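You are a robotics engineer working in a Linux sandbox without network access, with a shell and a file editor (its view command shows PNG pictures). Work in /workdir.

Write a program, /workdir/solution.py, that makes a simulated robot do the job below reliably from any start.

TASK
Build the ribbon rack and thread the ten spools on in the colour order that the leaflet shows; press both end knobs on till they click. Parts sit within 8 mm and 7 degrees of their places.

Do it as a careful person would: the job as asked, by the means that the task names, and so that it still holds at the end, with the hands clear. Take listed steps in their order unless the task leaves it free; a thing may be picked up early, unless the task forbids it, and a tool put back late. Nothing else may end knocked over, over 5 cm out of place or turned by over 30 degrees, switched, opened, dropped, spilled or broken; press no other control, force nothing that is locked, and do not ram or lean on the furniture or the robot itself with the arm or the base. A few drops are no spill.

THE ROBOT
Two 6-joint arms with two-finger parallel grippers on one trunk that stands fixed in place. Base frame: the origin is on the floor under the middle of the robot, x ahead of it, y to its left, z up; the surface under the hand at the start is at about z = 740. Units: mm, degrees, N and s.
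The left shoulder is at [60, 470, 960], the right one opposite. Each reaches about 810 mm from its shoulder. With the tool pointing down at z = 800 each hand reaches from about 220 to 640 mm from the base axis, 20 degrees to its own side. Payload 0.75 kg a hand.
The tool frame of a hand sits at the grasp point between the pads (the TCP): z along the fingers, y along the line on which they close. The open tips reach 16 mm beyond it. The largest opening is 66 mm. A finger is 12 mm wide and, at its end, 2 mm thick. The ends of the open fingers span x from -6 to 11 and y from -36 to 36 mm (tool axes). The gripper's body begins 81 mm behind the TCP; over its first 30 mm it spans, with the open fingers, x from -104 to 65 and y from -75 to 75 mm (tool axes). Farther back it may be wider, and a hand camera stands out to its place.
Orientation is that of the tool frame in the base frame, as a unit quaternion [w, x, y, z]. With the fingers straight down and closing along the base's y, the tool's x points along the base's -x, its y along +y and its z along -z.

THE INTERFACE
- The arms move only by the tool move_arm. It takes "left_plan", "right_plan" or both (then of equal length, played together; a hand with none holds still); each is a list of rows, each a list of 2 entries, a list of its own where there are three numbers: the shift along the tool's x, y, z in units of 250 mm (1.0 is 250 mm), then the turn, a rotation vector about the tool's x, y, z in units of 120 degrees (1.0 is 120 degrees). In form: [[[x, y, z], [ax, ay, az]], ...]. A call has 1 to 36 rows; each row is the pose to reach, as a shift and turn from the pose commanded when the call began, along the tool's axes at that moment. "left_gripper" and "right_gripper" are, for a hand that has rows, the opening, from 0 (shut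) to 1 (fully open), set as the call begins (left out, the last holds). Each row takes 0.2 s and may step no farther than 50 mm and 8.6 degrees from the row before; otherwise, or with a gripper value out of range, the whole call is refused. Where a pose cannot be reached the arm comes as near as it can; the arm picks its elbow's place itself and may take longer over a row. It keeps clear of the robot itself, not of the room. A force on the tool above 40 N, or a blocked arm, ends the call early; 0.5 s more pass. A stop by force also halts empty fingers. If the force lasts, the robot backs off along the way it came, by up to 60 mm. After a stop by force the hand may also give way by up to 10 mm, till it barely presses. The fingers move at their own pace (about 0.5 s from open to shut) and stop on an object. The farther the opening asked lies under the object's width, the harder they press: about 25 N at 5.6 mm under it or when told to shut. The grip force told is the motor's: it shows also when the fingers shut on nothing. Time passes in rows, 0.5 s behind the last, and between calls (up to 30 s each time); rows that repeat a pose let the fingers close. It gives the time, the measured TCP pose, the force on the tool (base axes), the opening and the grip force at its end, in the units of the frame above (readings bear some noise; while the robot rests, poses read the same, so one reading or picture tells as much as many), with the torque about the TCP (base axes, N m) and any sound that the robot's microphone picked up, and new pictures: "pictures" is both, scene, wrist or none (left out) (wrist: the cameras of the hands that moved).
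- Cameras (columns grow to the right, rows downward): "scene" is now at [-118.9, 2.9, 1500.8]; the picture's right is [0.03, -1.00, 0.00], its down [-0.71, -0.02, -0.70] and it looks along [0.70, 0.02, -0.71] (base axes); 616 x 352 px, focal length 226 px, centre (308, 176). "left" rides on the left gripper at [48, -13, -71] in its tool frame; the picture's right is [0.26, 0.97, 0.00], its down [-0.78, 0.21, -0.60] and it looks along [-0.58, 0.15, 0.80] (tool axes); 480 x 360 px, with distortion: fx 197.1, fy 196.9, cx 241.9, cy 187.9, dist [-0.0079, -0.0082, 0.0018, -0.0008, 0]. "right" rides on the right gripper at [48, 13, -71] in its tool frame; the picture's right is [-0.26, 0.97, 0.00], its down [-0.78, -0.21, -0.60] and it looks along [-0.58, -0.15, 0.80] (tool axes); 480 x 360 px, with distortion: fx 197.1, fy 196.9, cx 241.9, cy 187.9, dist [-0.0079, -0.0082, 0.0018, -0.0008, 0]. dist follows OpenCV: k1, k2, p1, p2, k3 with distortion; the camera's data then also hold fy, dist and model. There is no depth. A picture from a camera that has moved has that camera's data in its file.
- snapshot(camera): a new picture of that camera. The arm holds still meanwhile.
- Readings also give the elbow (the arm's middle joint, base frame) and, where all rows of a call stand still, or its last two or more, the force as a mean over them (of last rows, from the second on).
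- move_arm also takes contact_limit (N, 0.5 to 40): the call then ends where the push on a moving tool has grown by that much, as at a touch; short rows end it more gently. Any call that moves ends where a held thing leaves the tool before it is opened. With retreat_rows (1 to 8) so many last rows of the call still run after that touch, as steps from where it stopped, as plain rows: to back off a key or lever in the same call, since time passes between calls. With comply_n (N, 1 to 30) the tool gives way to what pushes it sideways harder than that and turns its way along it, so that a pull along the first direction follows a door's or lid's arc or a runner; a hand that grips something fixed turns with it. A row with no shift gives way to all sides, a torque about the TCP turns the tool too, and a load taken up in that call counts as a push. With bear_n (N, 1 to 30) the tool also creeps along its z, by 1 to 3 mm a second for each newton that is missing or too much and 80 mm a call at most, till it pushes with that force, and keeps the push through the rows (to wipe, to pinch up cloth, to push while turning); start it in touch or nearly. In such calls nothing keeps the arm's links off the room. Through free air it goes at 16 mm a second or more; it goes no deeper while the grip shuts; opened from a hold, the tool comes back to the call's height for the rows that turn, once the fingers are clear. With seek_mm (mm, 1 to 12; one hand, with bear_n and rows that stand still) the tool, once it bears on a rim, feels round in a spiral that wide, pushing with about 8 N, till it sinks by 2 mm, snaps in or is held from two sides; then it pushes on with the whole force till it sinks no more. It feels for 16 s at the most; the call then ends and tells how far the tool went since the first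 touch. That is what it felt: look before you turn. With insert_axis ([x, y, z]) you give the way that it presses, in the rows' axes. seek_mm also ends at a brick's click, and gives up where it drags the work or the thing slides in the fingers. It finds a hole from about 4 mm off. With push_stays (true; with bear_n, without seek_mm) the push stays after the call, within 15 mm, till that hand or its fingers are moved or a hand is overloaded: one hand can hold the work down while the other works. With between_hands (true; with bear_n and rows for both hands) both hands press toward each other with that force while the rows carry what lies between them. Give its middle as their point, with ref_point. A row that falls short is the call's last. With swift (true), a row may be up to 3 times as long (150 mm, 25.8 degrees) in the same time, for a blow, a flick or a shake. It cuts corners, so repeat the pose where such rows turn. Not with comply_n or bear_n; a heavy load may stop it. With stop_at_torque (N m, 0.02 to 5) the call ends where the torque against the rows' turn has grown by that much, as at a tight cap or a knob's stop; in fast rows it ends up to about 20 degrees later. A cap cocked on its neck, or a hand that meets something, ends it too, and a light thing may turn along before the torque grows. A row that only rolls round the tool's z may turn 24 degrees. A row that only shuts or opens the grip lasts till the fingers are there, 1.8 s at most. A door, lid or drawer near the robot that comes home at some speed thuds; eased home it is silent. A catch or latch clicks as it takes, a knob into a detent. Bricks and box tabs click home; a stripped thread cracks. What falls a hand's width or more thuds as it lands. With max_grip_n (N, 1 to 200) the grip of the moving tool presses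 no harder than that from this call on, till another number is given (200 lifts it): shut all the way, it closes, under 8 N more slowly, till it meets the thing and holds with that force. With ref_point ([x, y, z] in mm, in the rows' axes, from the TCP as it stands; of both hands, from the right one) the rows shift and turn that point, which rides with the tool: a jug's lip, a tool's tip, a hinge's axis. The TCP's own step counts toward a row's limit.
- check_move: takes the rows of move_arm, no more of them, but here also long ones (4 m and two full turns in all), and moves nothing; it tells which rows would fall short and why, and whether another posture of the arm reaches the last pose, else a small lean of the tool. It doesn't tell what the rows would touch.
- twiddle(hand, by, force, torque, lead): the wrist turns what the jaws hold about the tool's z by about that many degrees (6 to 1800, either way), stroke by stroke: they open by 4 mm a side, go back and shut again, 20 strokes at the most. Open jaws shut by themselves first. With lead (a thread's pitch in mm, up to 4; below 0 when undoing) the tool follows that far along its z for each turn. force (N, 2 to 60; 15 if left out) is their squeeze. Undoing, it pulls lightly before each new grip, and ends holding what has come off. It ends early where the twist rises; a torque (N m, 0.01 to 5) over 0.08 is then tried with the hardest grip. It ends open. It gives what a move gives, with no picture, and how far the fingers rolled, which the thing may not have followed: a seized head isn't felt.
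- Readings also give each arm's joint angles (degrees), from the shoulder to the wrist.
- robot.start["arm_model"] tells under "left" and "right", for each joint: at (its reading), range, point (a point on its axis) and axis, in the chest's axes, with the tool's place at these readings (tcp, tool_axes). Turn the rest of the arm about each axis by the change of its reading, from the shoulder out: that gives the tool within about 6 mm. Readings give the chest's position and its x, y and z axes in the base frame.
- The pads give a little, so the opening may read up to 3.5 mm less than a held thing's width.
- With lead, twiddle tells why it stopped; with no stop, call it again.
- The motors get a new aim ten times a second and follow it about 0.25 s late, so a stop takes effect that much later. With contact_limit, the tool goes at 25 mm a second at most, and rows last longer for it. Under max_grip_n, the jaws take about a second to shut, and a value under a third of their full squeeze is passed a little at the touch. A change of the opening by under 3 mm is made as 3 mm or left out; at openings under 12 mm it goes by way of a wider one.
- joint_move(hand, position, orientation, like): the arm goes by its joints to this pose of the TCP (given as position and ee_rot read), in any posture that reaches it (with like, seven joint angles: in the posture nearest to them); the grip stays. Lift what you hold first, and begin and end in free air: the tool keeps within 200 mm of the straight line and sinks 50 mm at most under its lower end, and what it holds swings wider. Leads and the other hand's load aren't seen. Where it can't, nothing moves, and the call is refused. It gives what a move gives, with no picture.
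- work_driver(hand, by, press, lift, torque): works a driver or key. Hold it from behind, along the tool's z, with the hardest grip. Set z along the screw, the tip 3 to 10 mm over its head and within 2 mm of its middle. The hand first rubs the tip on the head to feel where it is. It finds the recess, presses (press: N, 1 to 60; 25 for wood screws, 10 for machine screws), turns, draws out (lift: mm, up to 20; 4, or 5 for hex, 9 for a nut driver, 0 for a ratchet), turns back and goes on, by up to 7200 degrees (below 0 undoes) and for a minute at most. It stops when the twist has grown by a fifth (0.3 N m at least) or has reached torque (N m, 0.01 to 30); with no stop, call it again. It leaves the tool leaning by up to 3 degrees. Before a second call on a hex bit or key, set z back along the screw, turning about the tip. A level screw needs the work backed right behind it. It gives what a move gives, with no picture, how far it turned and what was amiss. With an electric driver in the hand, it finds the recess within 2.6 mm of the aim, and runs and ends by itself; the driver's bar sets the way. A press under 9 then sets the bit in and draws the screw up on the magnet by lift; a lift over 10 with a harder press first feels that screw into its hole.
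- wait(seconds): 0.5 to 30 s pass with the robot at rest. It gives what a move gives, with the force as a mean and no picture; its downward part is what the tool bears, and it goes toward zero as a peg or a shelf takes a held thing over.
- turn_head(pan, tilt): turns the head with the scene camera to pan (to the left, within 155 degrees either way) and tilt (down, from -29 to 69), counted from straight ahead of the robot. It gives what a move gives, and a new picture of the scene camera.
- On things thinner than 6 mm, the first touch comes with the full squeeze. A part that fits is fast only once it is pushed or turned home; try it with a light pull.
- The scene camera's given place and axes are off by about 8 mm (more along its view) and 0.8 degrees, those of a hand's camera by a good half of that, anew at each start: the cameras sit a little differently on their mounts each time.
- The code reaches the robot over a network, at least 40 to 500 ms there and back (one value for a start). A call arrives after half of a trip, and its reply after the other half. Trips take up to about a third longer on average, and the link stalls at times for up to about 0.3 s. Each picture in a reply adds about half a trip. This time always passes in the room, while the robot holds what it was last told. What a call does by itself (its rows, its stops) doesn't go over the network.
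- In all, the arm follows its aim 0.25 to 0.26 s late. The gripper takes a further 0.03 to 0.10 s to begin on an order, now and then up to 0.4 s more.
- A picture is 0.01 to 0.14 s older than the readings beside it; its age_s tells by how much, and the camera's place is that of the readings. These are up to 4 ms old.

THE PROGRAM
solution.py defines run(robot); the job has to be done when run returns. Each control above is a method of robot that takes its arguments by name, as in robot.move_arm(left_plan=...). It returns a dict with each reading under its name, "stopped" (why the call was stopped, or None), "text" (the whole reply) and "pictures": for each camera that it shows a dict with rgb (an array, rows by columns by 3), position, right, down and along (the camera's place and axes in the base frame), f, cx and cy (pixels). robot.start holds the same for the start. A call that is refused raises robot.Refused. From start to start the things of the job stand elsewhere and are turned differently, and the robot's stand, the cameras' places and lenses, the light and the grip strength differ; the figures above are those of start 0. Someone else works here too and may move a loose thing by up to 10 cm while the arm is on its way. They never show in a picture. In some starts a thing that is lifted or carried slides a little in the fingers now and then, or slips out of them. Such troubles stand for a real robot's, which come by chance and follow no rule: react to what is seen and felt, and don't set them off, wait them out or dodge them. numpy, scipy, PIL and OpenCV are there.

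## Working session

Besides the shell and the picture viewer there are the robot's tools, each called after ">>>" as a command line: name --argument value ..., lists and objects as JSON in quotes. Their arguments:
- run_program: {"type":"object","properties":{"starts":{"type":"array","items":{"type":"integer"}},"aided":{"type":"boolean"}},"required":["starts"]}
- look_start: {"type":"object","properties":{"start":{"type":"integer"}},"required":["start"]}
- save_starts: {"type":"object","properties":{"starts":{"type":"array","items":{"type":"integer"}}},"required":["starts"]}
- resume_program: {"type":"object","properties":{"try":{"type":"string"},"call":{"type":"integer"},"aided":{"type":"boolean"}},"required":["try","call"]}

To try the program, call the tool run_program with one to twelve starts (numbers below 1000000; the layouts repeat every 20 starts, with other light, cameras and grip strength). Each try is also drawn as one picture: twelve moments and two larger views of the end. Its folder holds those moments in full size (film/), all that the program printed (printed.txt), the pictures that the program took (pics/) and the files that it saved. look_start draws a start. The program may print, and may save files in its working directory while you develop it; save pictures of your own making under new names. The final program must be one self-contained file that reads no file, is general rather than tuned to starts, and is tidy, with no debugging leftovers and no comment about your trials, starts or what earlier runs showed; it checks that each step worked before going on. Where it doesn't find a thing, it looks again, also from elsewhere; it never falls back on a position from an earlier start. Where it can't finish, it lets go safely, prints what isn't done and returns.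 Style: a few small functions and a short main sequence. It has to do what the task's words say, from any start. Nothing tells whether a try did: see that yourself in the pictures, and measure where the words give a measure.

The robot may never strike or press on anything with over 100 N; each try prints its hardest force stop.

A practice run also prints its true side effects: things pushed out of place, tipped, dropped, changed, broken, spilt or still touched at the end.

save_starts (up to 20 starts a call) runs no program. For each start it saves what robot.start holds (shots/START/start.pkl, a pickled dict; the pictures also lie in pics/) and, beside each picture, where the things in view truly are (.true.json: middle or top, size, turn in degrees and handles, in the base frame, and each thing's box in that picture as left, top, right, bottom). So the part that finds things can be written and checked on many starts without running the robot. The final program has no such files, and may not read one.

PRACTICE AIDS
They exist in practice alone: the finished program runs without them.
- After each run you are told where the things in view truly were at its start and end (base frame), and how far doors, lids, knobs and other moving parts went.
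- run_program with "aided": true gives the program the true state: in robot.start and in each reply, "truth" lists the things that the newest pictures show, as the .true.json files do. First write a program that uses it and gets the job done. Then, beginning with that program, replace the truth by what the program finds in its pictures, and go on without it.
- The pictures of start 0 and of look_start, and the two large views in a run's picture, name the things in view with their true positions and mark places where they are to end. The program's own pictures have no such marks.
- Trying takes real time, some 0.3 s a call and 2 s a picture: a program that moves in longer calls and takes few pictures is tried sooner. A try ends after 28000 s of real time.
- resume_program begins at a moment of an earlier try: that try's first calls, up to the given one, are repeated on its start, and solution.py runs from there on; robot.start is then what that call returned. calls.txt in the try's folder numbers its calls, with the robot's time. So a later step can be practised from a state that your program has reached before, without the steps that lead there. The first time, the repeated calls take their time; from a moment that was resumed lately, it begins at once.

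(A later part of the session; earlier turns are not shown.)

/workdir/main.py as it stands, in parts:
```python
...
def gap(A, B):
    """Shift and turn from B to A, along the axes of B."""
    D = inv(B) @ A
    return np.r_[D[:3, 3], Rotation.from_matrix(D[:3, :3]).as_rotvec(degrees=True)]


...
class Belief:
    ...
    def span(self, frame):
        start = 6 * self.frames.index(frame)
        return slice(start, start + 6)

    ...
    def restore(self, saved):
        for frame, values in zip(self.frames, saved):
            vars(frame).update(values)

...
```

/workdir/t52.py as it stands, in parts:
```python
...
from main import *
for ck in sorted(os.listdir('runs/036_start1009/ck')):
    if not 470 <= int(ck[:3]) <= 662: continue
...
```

```bash
cd /workdir && cat > t53.py <<'E'
from devtools import *
from main import *
for run in ('035_start0','035_start5','035_start9','035_start15','035_start17','035_start19','036_start1005','036_start1009','036_start1015','036_start1017'):
    out = [[], []]; tilt = []
    for ck in sorted(glob.glob(f'runs/{run}/ck_step*.pkl'))[4:]:
        b = restore(ck[5:])
        for k, rod in enumerate(b.rods):
            sd = np.sqrt(np.diag(b.belief.cov))[b.belief.span(rod)]
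            if rod.parent is b.upright and sd[3] < .2:
                g = gap(rod.local, np.eye(4)); t = f'{len(rod.threaded)}:{g[3]:.1f}/{g[5]:.1f}'
                if not out[k] or out[k][-1][0] != t[0] or b.tie.parent is b.upright and out[k][-1] != t: out[k].append(t)
        tilt.append(gap(b.upright.local, np.eye(4))[3])
    print(run, 'upr', np.round(tilt[:16:2], 1)); print('   far ', *out[0][:9]); print('   near', *out[1][:9])
casts = {'left': [], 'right': []}
for ck in sorted(glob.glob('runs/036_start1009/ck/*.pkl'))[:260:9]:
    b = restore(ck[5:])
    for a in b.arms:
        if a.camera.cast is not None and (not casts[a.side] or (casts[a.side][-1] != a.camera.cast).any()): casts[a.side].append(a.camera.cast)
for s in casts: print(np.array(casts[s]).T)
E
OMP_NUM_THREADS=1 python t53.py | cut -c1-200
```

```text
035_start0 upr [-0.1 -0.4  1.   1.1  0.7  0.1  1.   1.1]
   far  1:0.9/0.4 2:0.9/0.3 3:1.0/-0.2 4:1.0/-0.3 5:1.0/-0.0 5:0.8/-0.0
   near 1:1.1/-0.1 2:1.0/-0.0 3:0.9/0.5 4:1.2/0.8 5:1.0/0.5 5:1.1/0.3
035_start5 upr [ 0.7  0.   0.4 -0.1  1.   0.9  1.   1. ]
   far  2:1.6/0.2 3:1.8/0.4 4:1.0/0.6 5:1.2/-0.4 5:1.0/-0.1
   near 3:1.6/-0.6 4:0.9/0.5 5:0.5/0.1 5:1.2/-0.5 5:1.2/-0.8 5:1.2/-0.5 5:1.2/-0.4
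035_start9 upr [-0.1 -0.2  0.8  1.1  1.1  1.2  1.1  0.9]
   far  0:0.5/0.1 1:1.0/0.6 2:1.0/0.5 3:1.1/0.5 4:1.0/-0.0 5:1.1/-0.5 5:1.1/0.2 5:1.0/-0.0 5:1.0/-0.1
   near 1:1.3/0.2 2:0.9/0.4 3:0.9/0.2 4:0.9/-0.2 5:0.9/0.3 5:1.0/0.6 5:1.0/0.5 5:1.0/0.4 5:1.0/-0.7
035_start15 upr [0.8 0.5 0.7 0.4 0.7 0.6 0.8 1. ]
   far  1:0.8/0.7 2:0.9/0.5 3:1.0/0.4 4:0.8/0.0 5:1.2/0.2
   near 2:0.9/0.7 3:1.0/0.6 4:0.7/0.3 5:0.8/0.6
035_start17 upr [0.7 1.2 2.1 0.8 2.7 2.5 1.4 1.2]
   far  1:0.8/1.1 2:0.7/1.2 3:0.8/0.9 4:0.5/1.0 5:1.2/0.5 5:1.0/0.4 5:0.9/0.4
   near 1:1.3/-0.6 2:0.9/-0.3 3:0.8/0.4 4:0.6/0.2 5:0.3/-0.1 5:1.1/0.5
035_start19 upr [ 0.9 -0.6  1.2  1.2  1.2  1.2  1.2]
   far  0:0.4/-0.4 1:0.8/0.7 2:1.0/0.5 3:0.9/0.3 4:0.9/0.5 5:1.0/0.6
   near 2:0.9/-0.2 3:1.0/-0.6 4:0.8/-0.3 5:1.0/-0.1 5:1.0/0.6
036_start1005 upr [-0.1 -0.5  0.3  1.1  0.1]
   far  0:0.5/-0.1 2:1.4/0.6 3:1.4/-0.9
   near 2:1.4/-0.1 3:0.9/-0.3
036_start1009 upr [-0.1  0.3  0.5  0.8  0.8  0.7  1.1  0.9]
   far  0:1.0/-0.4 1:1.3/-0.3 2:1.4/-0.9 3:1.3/-0.7 4:1.1/-0.7 5:0.8/-0.5 5:1.4/-0.1 5:1.1/0.0 5:1.0/-0.0
   near 1:1.6/0.1 2:1.3/0.1 3:1.1/-0.0 4:1.1/0.2 5:1.0/0.5 5:0.9/0.4 5:1.1/-0.6 5:0.9/0.1
036_start1015 upr [ 0.8  0.8  0.5 -0.1  0.2  0.3  1.1  1.1]
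   far  1:1.2/0.5 2:1.2/0.6 3:1.3/0.3 4:1.2/0.2
   near 2:1.2/0.2 3:1.2/-0.1 4:1.2/0.4 5:1.1/0.7 5:1.1/0.5 5:1.1/0.4
036_start1017 upr [-0.3  1.1  2.   0.7  1.5  2.7  1. ]
   far  0:1.4/0.2 1:1.3/-0.1 2:0.9/0.5 3:0.8/1.1 4:0.7/0.3
   near 1:1.4/-0.8 2:1.2/-0.5 3:0.9/0.4 4:0.9/0.4 5:0.3/0.3
[[-0.04 -0.04 -0.05 -0.05 -0.04 -0.04 -0.04 -0.04 -0.04 -0.04 -0.05 -0.04 -0.04 -0.04 -0.04 -0.04 -0.04 -0.04 -0.04]
 [ 0.01  0.    0.01  0.01  0.01  0.01  0.01  0.01  0.01  0.01  0.02  0.01  0.01  0.01  0.01  0.01  0.01  0.01  0.01]
 [ 4.47  4.41  4.64  4.6   4.55  4.75  4.82  4.92  4.56  4.85  4.62  4.77  4.63  4.53  4.69  4.63  4.74  4.78  4.62]]
[[-0.01 -0.01 -0.01 -0.01 -0.01 -0.   -0.01 -0.01 -0.01 -0.   -0.01 -0.01 -0.01 -0.01 -0.01 -0.01 -0.01 -0.01 -0.01 -0.01 -0.01 -0.01 -0.01]
 [ 0.   -0.    0.   -0.01  0.01 -0.    0.    0.    0.   -0.01 -0.   -0.   -0.    0.01  0.01  0.    0.    0.    0.    0.    0.   -0.01  0.  ]
 [ 4.47  4.55  4.51  4.32  4.65  4.32  4.55  4.47  4.55  4.3   4.55  4.57  4.4   4.63  4.66  4.57  4.57  4.55  4.68  4.49  4.55  4.6   4.68]]
```

```bash
cd /workdir && ls && wc -l src/*.py && cat src/a_shapes.py src/b_belief.py
```

```text
__pycache__
armdata.pkl
ba.pkl
base0.py
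build.sh
crop.py
dev.py
dev_knob.py
dev_rods.py
devtools.py
e1.py
e2.py
e3.py
e4.py
e5.py
e6.py
e7.py
ed.py
fingers.pkl
fsets.pkl
full.py
main.py
mock.py
pics
playback.py
plot.py
pnp0.py
poses0.pkl
replay.py
rods.py
rp.py
runs
shots
show.sh
solution.py
src
start0
t1.py
t10.py
t11.py
t12.py
t13.py
t14.py
t15.py
t16.py
t17.py
t18.py
t19.py
t2.py
t2.txt
t20.py
t21.py
t22.py
t23.py
t3.py
t30.py
t31.py
t32.py
t33.py
t34.py
t35.py
t36.py
t37.py
t38.py
t39.py
t4.py
t40.py
t41.py
t42.py
t43.py
t44.py
t45.py
t5.py
t50.py
t51.py
t52.py
t53.py
t6.py
t7.py
t8.py
t9.py
tile.py
tints.py
view
vis0.py
  301 src/a_shapes.py
  105 src/b_belief.py
  312 src/c_vision.py
  240 src/d_arm.py
  101 src/e_parts.py
  255 src/f_bench.py
  197 src/g_handling.py
  374 src/h_fitting.py
   86 src/z_main.py
 1971 total
"""Builds the ribbon rack of the leaflet with two arms.

The kit, its parts and both arms form one tree of frames. A Kalman filter fits the edges of their
models to the hand cameras' pictures, which also calibrates the arms. A planner picks hand and grasp
for each part, and each step is checked in new pictures. Units are mm, degrees and N.
"""
import functools
import itertools

import cv2
import numpy as np
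from numpy.linalg import inv, norm, solve
from scipy.linalg import block_diag
from scipy.spatial import ConvexHull
from scipy.spatial.transform import Rotation

# ---------------------------------------------------------------- poses

X, Y, Z = np.eye(3)
RANDOM = np.random.default_rng(0)


def pose(place=(0, 0, 0), turn=(0, 0, 0)):
    """4 x 4 pose(s) from place(s) and rotation vector(s)."""
    place, turn = np.broadcast_arrays(np.asarray(place, float), np.asarray(turn, float))
    T = np.zeros(place.shape[:-1] + (4, 4))
    matrices = Rotation.from_rotvec(np.radians(turn).reshape(-1, 3)).as_matrix()
    T[..., :3, :3] = matrices.reshape(place.shape + (3,))
    T[..., :3, 3] = place
    T[..., 3, 3] = 1
    return T


def stepped(steps):
    """Pose(s) from shift and turn in one vector."""
    return pose(steps[..., :3], steps[..., 3:])


def turned(axis, angles):
    return pose(turn=np.multiply.outer(angles, axis))


def placed(T, points):
    return np.asarray(points) @ np.swapaxes(T[..., :3, :3], -1, -2) + T[..., None, :3, 3]


def gap(A, B):
    """Shift and turn from B to A, along the axes of B."""
    D = inv(B) @ A
    return np.r_[D[:3, 3], Rotation.from_matrix(D[:3, :3]).as_rotvec(degrees=True)]


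def unit(v):
    return v / np.maximum(norm(v, axis=-1, keepdims=True), 1e-9)


def angle(a, b):
    return np.degrees(np.arccos(np.clip(np.sum(unit(a) * unit(b), -1), -1, 1)))


def twists(T):
    """The world twists (6 x 6, mm and rad) of unit shifts and turns along a frame's own axes."""
    R, spin = T[:3, :3], np.radians(T[:3, :3])
    return np.block([[R, np.cross(T[:3, 3], spin.T).T], [np.zeros((3, 3)), spin]])


# ---------------------------------------------------------------- shapes

# Each paint: mean and spread of log(red / green), log(blue / green) and log brightness.
PAINTS = {
    "any": (0, 0, 0, 9, 9, 9),
    "mat": (.09, .22, 0, .03, .05, .45),
    "wood": (.22, -.29, .1, .06, .09, .55),
    "slot": (.27, -.32, -.3, .06, .09, .5),
    "white": (.02, -.02, .4, .04, .05, .45),
    "hole": (.03, -.03, -.5, .2, .2, .8),
    "steel": (.01, .02, .35, .05, .07, .6),
    "brown": (.28, -.16, -.5, .07, .09, .45),
    "bore": (.28, -.1, -2.1, .15, .15, .6),
    "card": (.03, -.02, .4, .07, .08, .6),
    "hand": (0, 0, -1, .1, .1, .6),
    "red": (.95, .03, -.3, .28, .1, .55),
    "orange": (.54, -.68, 0, .12, .25, .55),
    "yellow": (.13, -.95, .15, .07, .3, .6),
    "green": (-.58, -.53, -.1, .17, .16, .55),
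    "teal": (-.75, .04, -.1, .25, .06, .55),
    "blue": (-.38, .55, -.1, .16, .14, .55),
    "purple": (.38, .64, -.1, .12, .15, .55),
    "pink": (.49, .28, .3, .11, .07, .55),
    "grey": (-.02, .04, .2, .045, .05, .45),
    "black": (0, .04, -.75, .06, .07, .45),
}
PAINT = {name: k for k, name in enumerate(PAINTS)}
PAINT_MEAN, PAINT_SPREAD = np.hsplit(np.array(list(PAINTS.values()), float), 2)


class Shape:
    def __init__(self, paint, corners):
        self.paint, self.corners = PAINT[paint], np.array(corners, float)
        self.middle = (self.corners.min(0) + self.corners.max(0)) / 2
        self.bound = norm(self.corners - self.middle, axis=1).max()


class Block(Shape):
    """A convex polyhedron. Its edges carry a sample every `pitch` mm, or none."""

    def __init__(self, paint, corners, pitch=4):
        super().__init__(paint, corners)
        hull = ConvexHull(self.corners)
        self.planes = np.unique(hull.equations.round(6), axis=0)
        self.points, self.tangents = np.zeros((2, 0, 3))
        for face, others in enumerate(hull.neighbors if pitch else []):
            for k, other in enumerate(others):
                if face < other and hull.equations[face, :3] @ hull.equations[other, :3] < .95:
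                    a, b = self.corners[np.delete(hull.simplices[face], k)]
                    count = int(norm(b - a) / pitch) + 1
                    along = (np.arange(count)[:, None] + .5) / count
                    self.points = np.vstack([self.points, a + along * (b - a)])
                    self.tangents = np.vstack([self.tangents, [unit(b - a)] * count])

    def edges(self, eye):
        return self.points, self.tangents

    def hit(self, eye, rays):
        """How far each ray goes to this shape, and which face it meets."""
        slope = rays @ self.planes[:, :3].T + 1e-12
        reach = -(self.planes[:, :3] @ eye + self.planes[:, 3]) / slope
        entries = np.where(slope < 0, reach, -np.inf)
        enter, leave = entries.max(1), np.where(slope > 0, reach, np.inf).min(1)
        return np.where((enter > 0) & (enter < leave), enter, np.inf), entries.argmax(1)

    def distance(self, points):
        return (points @ self.planes[:, :3].T + self.planes[:, 3]).max(-1)


class Drum(Shape):
    """A cylinder whose axis runs along y."""

    def __init__(self, paint, radius, ends, x=0., z=0.):
        self.radius, self.ends, self.axis = radius, ends, np.array([x, 0, z])
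        ring = turned(Y, np.linspace(0, 360, int(12 + radius), endpoint=False))[:, :3, 0]
        super().__init__(paint, np.vstack([self.axis + radius * ring + y * Y for y in ends]))
        self.tangents = np.tile(np.cross(ring, Y), (2, 1))
        self.stations = np.linspace(*ends, int((ends[1] - ends[0]) / 3) + 2)[1:-1, None] * Y

    def edges(self, eye):
        out = (eye - self.axis) * (1, 0, 1)
        lean = min(self.radius / norm(out), 1)
        sides = [unit(out) * lean + np.cross(unit(out), Y) * s * np.sqrt(1 - lean ** 2) for s in (1, -1)]
        points = np.vstack([self.corners] + [self.axis + self.radius * s + self.stations for s in sides])
        return points, np.vstack([self.tangents, np.tile(Y, (2 * len(self.stations), 1))])

    def hit(self, eye, rays):
        flat, start = rays[:, ::2], (eye - self.axis)[::2]
        square = (flat ** 2).sum(1) + 1e-12
        middle = -(flat @ start) / square
        half = middle ** 2 - (start @ start - self.radius ** 2) / square
        chord = np.sqrt(np.maximum(half, 0))
        caps = np.sort((np.array(self.ends) - eye[1]) / (rays[:, 1:2] + 1e-12), 1)
        enter, leave = np.maximum(middle - chord, caps[:, 0]), np.minimum(middle + chord, caps[:, 1])
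        return np.where((half > 0) & (enter > 0) & (enter < leave), enter, np.inf), enter == caps[:, 0]

    def distance(self, points):
        out = norm((points - self.axis)[..., ::2], axis=-1) - self.radius
        return np.maximum(out, np.maximum(self.ends[0] - points[..., 1], points[..., 1] - self.ends[1]))


def box(paint, x, y, z, pitch=4):
    return Block(paint, list(itertools.product(x, y, z)), pitch)


def around(middle, half):
    return middle - half, middle + half


def loft(paint, sections, pitch=None):
    """A block through rectangles, each given as (z, x range, y range)."""
    return Block(paint, [(x, y, z) for z, xs, ys in sections for x in xs for y in ys], pitch)


# ---------------------------------------------------------------- the kit

# The kit's frame lies on the mat under the middle of the slot; y runs along the rods to their heads.
TABLE_HEIGHT, MAT_THICKNESS = 740, 9
MAT = (-224.8, 134.2), (-351, 212.6)
BASE, BASE_TOP = ((-83.8, 83.8), (-152.9, 34.8)), 27.4
SLOT, SLOT_FLOOR = (around(0, 70.55), around(0, 21.35)), 6.5
SPOOL_RAILS = {-170: (-337, -189.2), -87: (-337, -189.2), -4: (-337, -245), 79: (-337, -245)}
ROD_RESTS = [(x, y) for x in (-133.4, -189.4) for y in (-104.2, -1)]
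HOLES, HOLE_HEIGHT, UPRIGHT_HALF = (-43, 43), 69.2, 21
ROD_LENGTH, HEAD_LENGTH, SPOOL_WIDTH, TIE_HALF, KNOB_HALF, KNOB_BORE = 169.7, 19, 20, 3.8, 10, 14

# The leaflet's colours, from the upright outward: on the near rod and on the far rod.
COLOUR_ORDER = [("red", "blue"), ("orange", "purple"), ("yellow", "pink"), ("green", "grey"), ("teal", "black")]

# Where the kit's rails hold each part, which is where it is looked for first.
SPOOL_HOMES = {"green": (-170, -319), "black": (-170, -263), "orange": (-170, -207), "purple": (-87, -319),
               "teal": (-87, -263), "grey": (-87, -207), "yellow": (-4, -319), "blue": (-4, -263),
               "red": (79, -319), "pink": (79, -263)}
ROD_HOMES = [(-133.4, 21.3, 18), (-189.4, 21.3, 18)]
KNOB_HOMES = [(-150.2, 109.2, 11.9), (-150.2, 172.2, 11.9)]
UPRIGHT_HOME, TIE_HOME = (4.8, 93.2, 0), (4.8, 176, 16)


def kit_shapes():
    shapes = [box("mat", *MAT, (-.1, 0), 6)]
    for side in (1, -1):
        shapes += [box("wood", around(x + side * 18.6, 2.9), y, (0, 5.2)) for x, y in SPOOL_RAILS.items()]
        shapes += [box("wood", around(x + side * 8.85, 3.45), around(y, 4.8), (0, 17.8)) for x, y in ROD_RESTS]
        shapes += [box("wood", around(KNOB_HOMES[0][0] + side * 12.55, 2.85), (86, 195.6), (0, 4)),
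                   box("wood", around(TIE_HOME[0], 25), around(TIE_HOME[1] + side * 7.55, 2.95), (0, 7.9))]
    return shapes


def room_shapes():
    """What the hands keep clear of besides the kit: the table, the leaflets and the kits next to this one."""
    return [box("any", (-260, 400), (-900, 700), (-60, -MAT_THICKNESS), None), box("any", *MAT, (-60, 0), None),
            loft("any", [(-9, (155, 330), (-900, 700)), (250, (275, 330), (-900, 700))]),
            box("any", (-180, 160), (290, 700), (-9, 50), None), box("any", (-180, 160), (-900, -420), (-9, 30), None)]


def within(points, ranges):
    return np.all([(low < points[:, k]) & (points[:, k] < high) for k, (low, high) in enumerate(ranges)], axis=0)


def base_shapes():
    return [box("wood", *BASE, (0, BASE_TOP)), box("slot", *SLOT, around(BASE_TOP, .02))]


def upright_shapes():
    return [box("white", around(0, 69.9), around(0, 20.9), (0, 96.9))] + [
        Drum("hole", 6.2, around(0, 20.92), x, HOLE_HEIGHT) for x in HOLES]


def tie_shapes():
    return [box("white", around(0, 60), around(0, 3.8), around(0, 15.9))] + [
        Drum("hole", 7.3, around(0, 3.82), x) for x in HOLES]


def rod_shapes():
    return [Drum("steel", 5.5, (-167.7, 0)), Drum("brown", 11.1, (0, .8)), Drum("brown", 11.9, (.8, 16.4)),
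            Drum("brown", 9.4, (16.4, 19))]


def knob_shapes():
    return [Drum("brown", 11.9, (-7.9, 9.8)), Drum("brown", 9.6, (-10.3, -7.9)), Drum("bore", 7, (7, 9.82))]


def spool_shapes(colour):
    return [Drum(colour, 22.7, around(0, 8.5)), Drum("card", 24, (-10.1, -8.5)), Drum("card", 24, (8.5, 10.1)),
            Drum(colour, 19.9, around(0, 10.12)), Drum("card", 12, around(0, 10.14)),
            Drum("hole", 8.8, around(0, 10.16))]


# A finger's cross-sections in the tool frame, with y counted outward from its pad.
FINGER = [(16, (-3, 7), (0, 2)), (-20, (-15, 16), (3.7, 17)), (-55, (-29, 28), (7.7, 25)), (-81, (-25, 25), (8.5, 25))]


@functools.cache
def hand_shapes(opening):
    shapes = [box("hand", (-36, 22), around(0, 75), (-110, -81), None),
              box("hand", (-38, 30), around(0, 30), (-225, -110), None),
              box("hand", (-115, -58), around(0, 22), (-148, -88), None),
              box("hand", (40, 66), around(0, 30), (-100, -76), None)]
    for side in (1, -1):
        sections = [(z, x, side * np.add(y, opening / 2)) for z, x, y in FINGER]
        shapes += [loft("hand", sections[:2]), loft("hand", sections[1:])]
    return shapes


def cast(shapes, eye, rays):
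    """For each unit ray: how far it goes to the nearest shape, the paint there and a number for the face."""
    reach, paint, face = np.full(len(rays), np.inf), np.zeros(len(rays), int), np.zeros(len(rays), int)
    for shape in shapes:
        toward = shape.middle - eye
        clear = toward @ toward - shape.bound ** 2
        near = np.flatnonzero(rays @ toward > (np.sqrt(clear) if clear > 0 else -np.inf))
        if len(near):
            length, side = shape.hit(eye, rays[near])
            first = length < reach[near]
            near = near[first]
            reach[near], paint[near], face[near] = length[first], shape.paint, side[first]
    return reach, paint, face


def skin(shapes, pitch):
    """Points on the outside of some shapes, the way that each faces and its paint."""
    corners = np.vstack([shape.corners for shape in shapes])
    low, size = corners.min(0), np.ptp(corners, axis=0)
    counts = np.maximum(np.round(size / pitch), 2)
    grid = np.array(list(itertools.product(*[(np.arange(n) + .5) / n for n in counts]))) * size + low
    found = []
    for axis, side in itertools.product(range(3), (1, -1)):
        outward = side * np.eye(3)[axis]
        eye = low + size / 2 + 1e5 * outward
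        rays = unit(grid[grid[:, axis] == grid[0, axis]] - eye)
        reach, paint, _ = cast(shapes, eye, rays)
        met = np.isfinite(reach)
        area = np.prod(np.delete(size / counts, axis))
        found.append((eye + rays[met] * reach[met, None], np.tile(area * outward, (met.sum(), 1)), paint[met]))
    return [np.concatenate(column) for column in zip(*found)]


# ---------------------------------------------------------------- what is believed

class Frame:
    """A node of the tree. Six numbers of the filter's state correct its pose within its parent."""

    def __init__(self, name, parent, local=np.eye(4), shapes=()):
        self.name, self.parent, self.local, self.shapes = name, parent, local, shapes

    @property
    def pose(self):
        return self.parent.pose @ self.local if self.parent else self.local

    def twists(self):
        return twists(self.pose)

    def correct(self, step):
        self.local = self.local @ stepped(step)

    def rides_on(self, other):
        return self is other or self.parent is not None and self.parent.rides_on(other)

    def distance(self, points):
        """How far world points lie outside this frame's shapes."""
        points = placed(inv(self.pose), points)
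        return np.min([shape.distance(points) for shape in self.shapes], axis=0)


def spread(mm, degrees):
    return np.r_[np.broadcast_to(mm, 3), np.broadcast_to(degrees, 3)].astype(float)


class Belief:
    """All frames and the covariance of their errors."""

    def __init__(self):
        self.frames, self.cov = [], np.zeros((0, 0))

    def add(self, frame, doubt):
        self.frames.append(frame)
        self.cov = block_diag(self.cov, np.diag(np.square(doubt)))
        return frame

    def span(self, frame):
        start = 6 * self.frames.index(frame)
        return slice(start, start + 6)

    def jacobian(self, frame):
        """The world twist of a frame for each number of the state."""
        J = np.zeros((6, len(self.cov)))
        while frame:
            J[:, self.span(frame)] = frame.twists()
            frame = frame.parent
        return J

    def relative(self, frame, other):
        """The same as seen from another frame, as shifts and turns along the first one's axes."""
        return solve(twists(frame.pose), self.jacobian(frame) - self.jacobian(other))

    def correct(self, step):
        for frame, part in zip(self.frames, step.reshape(-1, 6)):
            if part.any():
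                frame.correct(part)

    def save(self):
        return [dict(vars(frame)) for frame in self.frames]

    def restore(self, saved):
        for frame, values in zip(self.frames, saved):
            vars(frame).update(values)

    def loosen(self, frame, doubt, keep=1., axes=None):
        """Adds doubt about a frame, along its own axes or others, after scaling down the doubt that there was."""
        span = self.span(frame)
        self.cov[span] *= keep
        self.cov[:, span] *= keep
        steps = doubt * (np.eye(6) if axes is None else solve(twists(frame.pose), twists(axes)))
        self.cov[span, span] += steps @ steps.T

    def attach(self, frame, parent):
        """Lets a frame ride on another parent from now on."""
        change = np.eye(len(self.cov))
        change[self.span(frame)] = self.relative(frame, parent)
        self.cov = change @ self.cov @ change.T
        frame.local, frame.parent = inv(parent.pose) @ frame.pose, parent

    def put(self, frame, T, doubt):
        frame.local = inv(frame.parent.pose) @ T if frame.parent else T
        self.loosen(frame, doubt, keep=0)

    def bodies(self):
        return [frame for frame in self.frames if frame.shapes]


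def render(bodies, eye, rays):
    """Casts rays at several bodies: reach, paint and face of what each meets first."""
    nearest = cast([], eye, rays)
    for k, body in enumerate(bodies):
        T = body.pose
        reach, paint, face = cast(body.shapes, (eye - T[:3, 3]) @ T[:3, :3], rays @ T[:3, :3])
        first = reach < nearest[0]
        for whole, part in zip(nearest, (reach, paint, face + 100 * k)):
            whole[first] = part[first]
    return nearest
```

```bash
cd /workdir && cat src/c_vision.py
```

```text
# ---------------------------------------------------------------- pictures

def tint(rgb):
    """Colours as log(red / green), log(blue / green) and log brightness."""
    level = np.log(rgb + 6)
    return np.stack([level[..., 0] - level[..., 1], level[..., 2] - level[..., 1], level.mean(-1)], -1)


def likeness(tints, paint):
    """How well tints suit a paint, from 0 to 1. Darkness counts less, since it may be shade."""
    off = (tints - PAINT_MEAN[paint]) / PAINT_SPREAD[paint]
    off[..., 2] *= np.where(off[..., 2] < 0, .6, 1)
    return np.exp(-(off ** 2).sum(-1) / 3)


def camera_pose(shot):
    T = np.eye(4)
    T[:3, :3] = Rotation.from_matrix(np.transpose([shot["right"], shot["down"], shot["along"]])).as_matrix()
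    T[:3, 3] = shot["position"]
    return T


class Picture:
    """One picture with its lens. `camera` is a frame, which carries the camera's colour cast."""
    STEP = 3

    def __init__(self, shot, camera):
        self.camera, self.rgb = camera, shot["rgb"].astype(np.float32)
        self.size = np.array(self.rgb.shape[1::-1])
        self.focal = np.array([shot["f"], shot.get("fy", shot["f"])])
        self.centre = np.array([shot["cx"], shot["cy"]]) - .5
        self.dist = np.array(shot.get("dist", np.zeros(5)), float)
        self.pose, self.cast = camera.pose, getattr(camera, "cast", None)
        if self.cast is None:
            tints = self.coarse()[1].reshape(-1, 3)
            self.cast = np.median(tints[tints[:, 2] > np.median(tints[:, 2]) - .3], axis=0) - (.02, -.02, .25)

    def project(self, points):
        """The pixels of world points; those behind the camera fall outside the picture."""
        seen = (points - self.pose[:3, 3]) @ self.pose[:3, :3]
        x, y = np.moveaxis(np.clip(seen[..., :2] / np.maximum(seen[..., 2:], 1e-6), -2, 2), -1, 0)
        k1, k2, p1, p2, k3 = self.dist
        r = np.minimum(x * x + y * y, 3)
        radial = 1 + r * (k1 + r * (k2 + r * k3))
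        return self.centre + self.focal * np.stack([x * radial + 2 * p1 * x * y + p2 * (r + 2 * x * x),
                                                    y * radial + 2 * p2 * x * y + p1 * (r + 2 * y * y)], -1)

    def inside(self, pixels, border=3):
        return ((pixels > border) & (pixels < self.size - 1 - border)).all(-1)

    def colours(self, pixels):
        if not pixels.size:
            return np.zeros(pixels.shape[:2] + (3,))
        return cv2.remap(self.rgb, pixels.astype(np.float32), None, cv2.INTER_LINEAR,
                         borderMode=cv2.BORDER_REPLICATE)

    def coarse(self):
        """A thinned grid of pixels: their rays in the world and their tints."""
        pixels = np.stack(np.meshgrid(*[np.arange(1., n, self.STEP) for n in self.size]), -1)
        flat = cv2.undistortPoints(((pixels - self.centre) / self.focal).reshape(-1, 1, 2), np.eye(3), self.dist)
        rays = unit(np.c_[flat[:, 0], np.ones(len(flat))]) @ self.pose[:3, :3].T
        return rays, tint(cv2.blur(self.rgb, (self.STEP, self.STEP))[1::self.STEP, 1::self.STEP])

    def balance(self, bodies):
        """Takes the colour cast from the mat, where enough of it shows."""
        rays, tints = self.coarse()
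        paint = render(bodies, self.pose[:3, 3], rays[::7])[1]
        mat = tints.reshape(-1, 3)[::7][paint == PAINT["mat"]]
        if len(mat) > 30:
            self.cast = np.median(mat, axis=0) - PAINT_MEAN[PAINT["mat"]]


class Evidence:
    """What a picture says for poses of one body: colours that nothing else explains, and outlines."""

    def __init__(self, picture, body, others):
        self.picture, self.body, picture.pose = picture, body, picture.camera.pose
        rays, tints = picture.coarse()
        tints = tints - picture.cast
        depth, paint, _ = (a.reshape(tints.shape[:2]) for a in render(others, picture.pose[:3, 3], rays))
        explained = np.where(paint == PAINT["any"], .3, likeness(tints, paint))
        self.depth, self.gain = depth, np.zeros((len(PAINTS),) + depth.shape)
        for own in np.unique(body.skin[2]):
            self.gain[own] = cv2.GaussianBlur(likeness(tints, own) - explained, (0, 0), .6)
        smooth = cv2.GaussianBlur(np.log(picture.rgb + 20), (0, 0), .8)
        slope = cv2.Sobel(smooth, -1, 1, 0) + 1j * cv2.Sobel(smooth, -1, 0, 1)
        grain = (slope ** 2).sum(-1) / ((abs(slope) ** 2).sum(-1) + .05)
        self.grain = cv2.GaussianBlur(grain.real, (0, 0), 1) + 1j * cv2.GaussianBlur(grain.imag, (0, 0), 1)

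    def sample(self, points):
        """Pixels of points, their cells in the thinned grid, and whether they are in sight."""
        exact = self.picture.project(points)
        pixels = np.clip(exact, 0, self.picture.size - 2)
        cells = tuple(np.moveaxis((pixels[..., ::-1] + .5) // Picture.STEP, -1, 0).astype(int))
        near = norm(points - self.picture.pose[:3, 3], axis=-1) < self.depth[cells] + 10
        return pixels, cells, near & self.picture.inside(exact)

    def colour(self, poses, every=1):
        """The gain in colour and the area in sight, both as shares of the area that faces the camera."""
        points, normals, paints = (column[::every] for column in self.body.skin)
        points = placed(poses, points)
        area = np.maximum(np.sum((self.picture.pose[:3, 3] - points) @ poses[:, :3, :3] * normals, -1), 0)
        area /= area.sum(-1, keepdims=True) + 1e-9
        _, cells, seen = self.sample(points)
        return (area * seen * self.gain[(paints,) + cells]).sum(-1), (area * seen).sum(-1)

    def outline(self, poses, every=1):
        """How well the picture's edges run along those of the body, from -1 to 1."""
        eye = placed(inv(poses[0]), self.picture.pose[None, :3, 3])[0]
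        points, tangents = (np.vstack(a) for a in zip(*[shape.edges(eye) for shape in self.body.model]))
        some = np.linspace(0, len(points) - 1, 140 // every).astype(int)
        pixels, _, seen = self.sample(placed(poses, points[some]))
        run = unit(self.picture.project(placed(poses, points[some] + tangents[some] / 10)) - pixels) @ (1, 1j)
        grain = self.grain[tuple(np.moveaxis(pixels[..., ::-1] + .5, -1, 0).astype(int))]
        return (-(grain * run.conj() ** 2).real * seen).mean(-1)


def merit(evidences, poses, every=1):
    """What several pictures say for each pose, by the part of the body that they show."""
    total, sight = 0, .7
    for evidence in evidences:
        gain, seen = evidence.colour(poses, every)
        total, sight = total + gain + evidence.outline(poses, every), sight + seen
    return total / sight


def climb(score, cov, count=200, rounds=9):
    """The step that scores best within a Gaussian doubt, by the cross-entropy method."""
    values, vectors = np.linalg.eigh(cov)
    scale = vectors * np.sqrt(np.maximum(values, 0))
    mean, shape = np.zeros(len(cov)), 1.5 * np.eye(len(cov))
    for _ in range(rounds):
        draws = RANDOM.multivariate_normal(mean, shape, count)
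        best = draws[np.argsort(.002 * (draws ** 2).sum(1) - score(draws @ scale.T))[:count // 8]]
        mean, shape = best.mean(0), .8 * np.cov(best.T) + .2 * shape
    return scale @ mean


# ---------------------------------------------------------------- fitting edges

class Edges:
    """The samples of model edges that a picture should show, and the picture's edge beside each."""
    CREASED, WEIGHTS = [PAINT["white"], PAINT["wood"]], (2, 2, .35)

    def __init__(self, picture, bodies, wanted):
        self.picture, self.wanted, eye = picture, wanted, picture.pose[:3, 3]
        found = []
        for k, body in enumerate(wanted):
            T = body.pose
            points, tangents = (np.vstack(a) for a in zip(*[s.edges((eye - T[:3, 3]) @ T[:3, :3]) for s in body.shapes]))
            found.append((np.full(len(points), k), points, placed(T, points), tangents @ T[:3, :3].T))
        owner, local, points, tangents = (np.concatenate(column) for column in zip(*found))
        rays = unit(points - eye)
        across = np.cross(rays, tangents)
        keep = picture.inside(picture.project(points), 5) & (norm(across, axis=1) > .12)
        owner, local, points, rays, across = owner[keep], local[keep], points[keep], rays[keep], unit(across[keep])
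        beside = unit(rays + np.array([-1.4, -.15, .15, 1.4])[:, None, None] * across / picture.focal[0])
        reach, paint, face = (a.reshape(4, -1) for a in render(bodies, eye, beside.reshape(-1, 3)))
        keep = (reach[1:3].max(0) > norm(points - eye, axis=1) - .6) & (paint != PAINT["hand"]).all(0)
        hands = [body for body in bodies if body.shapes[0].paint == PAINT["hand"]]
        for side in (-6, 6):
            keep &= np.isinf(render(hands, eye, unit(rays + side * across / picture.focal[0]))[0])
        keep &= (paint[0] == paint[1]) & (paint[2] == paint[3])
        contrast = norm((PAINT_MEAN[paint[0]] - PAINT_MEAN[paint[3]]) * self.WEIGHTS, axis=1) > .15
        keep &= np.where(paint[0] == paint[3], (face[0] != face[3]) & np.isin(paint[0], self.CREASED),
                         contrast | (paint[0] * paint[3] == PAINT["any"]))
        self.outward = np.sign(np.minimum(reach[3, keep], 1e4) - np.minimum(reach[0, keep], 1e4)) * (paint[0] != paint[3])[keep]
        self.owner, self.local, self.paints = owner[keep], local[keep], paint[::3, keep, None]
        self.pixels = picture.project(points[keep])
        self.tolerance = np.maximum(.5 * picture.focal[0] / norm(points[keep] - eye, axis=1), 1)
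        run = unit(picture.project(points[keep] + np.cross(across[keep], rays[keep]) / 10) - self.pixels)
        self.normals = run[:, ::-1] * (-1, 1)

    def match(self, reach):
        """Looks up to `reach` pixels to each side of each sample for an edge between the right colours."""
        offsets = np.arange(-21, 22) / 2
        line = self.pixels[:, None] + offsets[:, None] * self.normals[:, None]
        run = self.normals[:, None, ::-1] * (1, -1)
        rgb = np.mean([self.picture.colours(line + k * run) for k in (-.8, 0, .8)], axis=0)
        tints, offsets = tint(rgb) - self.picture.cast, offsets[4:-4]
        steep = norm(rgb[:, 6:-2] - rgb[:, 2:-6], axis=2)
        before, after = self.paints
        change = tints[:, 8:] - tints[:, :-8]
        due = unit((PAINT_MEAN[after] - PAINT_MEAN[before]) * self.WEIGHTS)
        known = (before != after) & (before * after != 0)
        fit = np.where(known, np.maximum((unit(change * self.WEIGHTS) * due).sum(2), 0), 1)
        fit *= np.tanh(norm(change * (2, 2, 1), axis=2) / .4) * np.exp(-.5 * (offsets / reach[:, None]) ** 2)
        fit *= (.25 + likeness(tints[:, :-8], before)) * (.25 + likeness(tints[:, 8:], after))
        peaks = (steep[:, 1:-1] >= steep[:, :-2]) & (steep[:, 1:-1] > np.maximum(steep[:, 2:], 6))
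        fit = fit[:, 1:-1] * peaks * (abs(offsets[1:-1]) <= reach[:, None])
        rows, best = np.arange(len(fit)), fit.argmax(1)
        left, top, right = (steep[rows, best + k] for k in range(3))
        shift = offsets[best + 1] + np.clip(.25 * (left - right) / np.minimum(left - 2 * top + right, -1e-6), -1, 1)
        self.found = self.pixels + shift[:, None] * self.normals
        self.weights = np.where(fit[rows, best] > .08, np.minimum(fit[rows, best], 1), 0)

    def linear(self, k, body):
        """For one body's samples: which they are, their pixels per world twist, and how far off each lies."""
        own = np.flatnonzero(self.owner == k)
        points = placed(body.pose, self.local[own])
        pixels = self.picture.project(points + np.vstack([np.zeros(3), .01 * np.eye(3)])[:, None])
        slope = 100 * ((pixels[1:] - pixels[0]) * self.normals[own]).sum(-1).T
        return own, np.c_[slope, np.cross(points, slope)], ((self.found[own] - pixels[0]) * self.normals[own]).sum(1)


class Fit:
    """One update of the filter by one picture. `agreement` tells for each body how many of its edge
    samples were due in the picture and which share of them was found."""

    def __init__(self, belief, picture):
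        self.belief, self.picture, self.before = belief, picture, belief.save()
        self.state, self.cov, self.agreement = np.zeros(len(belief.cov)), belief.cov.copy(), {}

    def move(self, state):
        self.belief.restore(self.before)
        self.belief.correct(state)
        self.state, self.picture.pose = state, self.picture.camera.pose

    def doubt(self, body):
        """How many pixels the body may lie from where it is drawn."""
        points = placed(body.pose, body.skin[0][::5])
        points = points[self.picture.inside(self.picture.project(points), -20)]
        J = self.belief.jacobian(body) - self.belief.jacobian(self.picture.camera)
        moves = np.dstack([np.zeros((len(points), 1, 1)) + np.eye(3), np.cross(points[:, None], np.eye(3))])
        mm = np.sqrt(np.einsum("nij,jk,nik->n", moves, J @ self.cov @ J.T, moves))
        pixels = mm / norm(points - self.picture.pose[:3, 3], axis=1) * self.picture.focal[0]
        return np.median(pixels) if len(points) else 0

    def search(self, body):
        """Brings a body near its place in the picture, from wherever the doubt allows."""
        others = [other for other in self.belief.bodies() if not other.rides_on(body)]
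        evidence = Evidence(self.picture, body, others)
        J = self.belief.relative(body, self.picture.camera)
        cov = J @ self.cov @ J.T
        step = climb(lambda steps: merit([evidence], body.pose @ stepped(steps)), cov)
        self.move(self.state + self.cov @ J.T @ solve(cov + 1e-6 * np.eye(6), step))

    def solve(self, edges, scale, ignored=()):
        """One Gauss-Newton step toward the matched edges."""
        prior = self.belief.cov
        information, pull = np.zeros_like(prior), np.zeros(len(prior))
        camera = self.belief.jacobian(self.picture.camera)
        for k, body in enumerate(edges.wanted):
            own, rows, miss = edges.linear(k, body)
            weights = edges.weights[own] / (1 + (miss / scale[own]) ** 2) ** 1.5
            if body not in ignored:
                found = (weights > 0) & (abs(miss) < edges.tolerance[own])
                self.agreement[body] = len(own), found.sum() / max(len(own), 1)
            if len(own) > 5 and body not in ignored:
                weights *= 4 / (1 + weights.sum() / 50)
                J = self.belief.jacobian(body) - camera
                swell = weights * edges.outward[own]  # blur may widen or narrow the whole outline
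                weighted = rows.T * weights - np.outer(rows.T @ swell, swell) / (swell @ edges.outward[own] + 10)
                information += J.T @ weighted @ rows @ J
                pull += J.T @ weighted @ miss
        cov = solve(np.eye(len(prior)) + prior @ information, prior)
        self.cov = (cov + cov.T) / 2
        self.move(self.cov @ (pull + information @ self.state))

    def refine(self, wanted):
        """Fits some bodies by their edges. Those that the picture doesn't bear out are left as they were."""
        doubts = np.clip([2.5 * self.doubt(body) for body in wanted], 3, 8)
        for share in (1, .6, .3):
            edges = Edges(self.picture, self.belief.bodies(), wanted)
            reach = np.maximum(share * doubts, 2)[edges.owner]
            edges.match(reach)
            for sharpness in (2, 3, 4):
                self.solve(edges, reach / sharpness)
        self.solve(edges, reach / 3, [body for body in wanted if self.agreement[body][1] < .4])

    def run(self, kit, parts):
        """Works out the update and leaves the belief as it was."""
        self.searched = self.doubt(kit) > 4
        if self.searched:
            self.search(kit)
            self.picture.balance(self.belief.bodies())
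            self.refine([kit, parts[0]])
        for part in parts:
            if self.doubt(part) > 5:
                self.search(part)
        self.refine([kit] + parts)
        self.judge()
        self.result = self.state
        self.move(0 * self.state)
        return self

    def apply(self):
        self.move(self.result)
        self.belief.cov = self.cov
        return self

    def tally(self, part):
        """How many samples were due, and how many were found, on a part and on all that rides on it."""
        return sum(np.array([count, count * share]) for body, (count, share) in self.agreement.items() if body.rides_on(part))

    def judge(self):
        """Sorts the bodies that should show clearly into those that are there and those that are not."""
        bodies = self.belief.bodies()
        rays, tints = self.picture.coarse()
        _, paint, face = render(bodies, self.picture.pose[:3, 3], rays)
        alike = likeness(tints.reshape(-1, 3) - self.picture.cast, paint)
        self.present, self.absent, self.colour = set(), set(), {}
        for body, (count, share) in self.agreement.items():
            cells = (face // 100 == bodies.index(body)) & (paint != PAINT["any"])
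            if count >= 15 and cells.sum() >= 10:
                self.colour[body] = colour = alike[cells].mean()
                if share >= .4 and colour > .35:
                    self.present.add(body)
                elif share < .3 or colour < .25:
                    self.absent.add(body)
```

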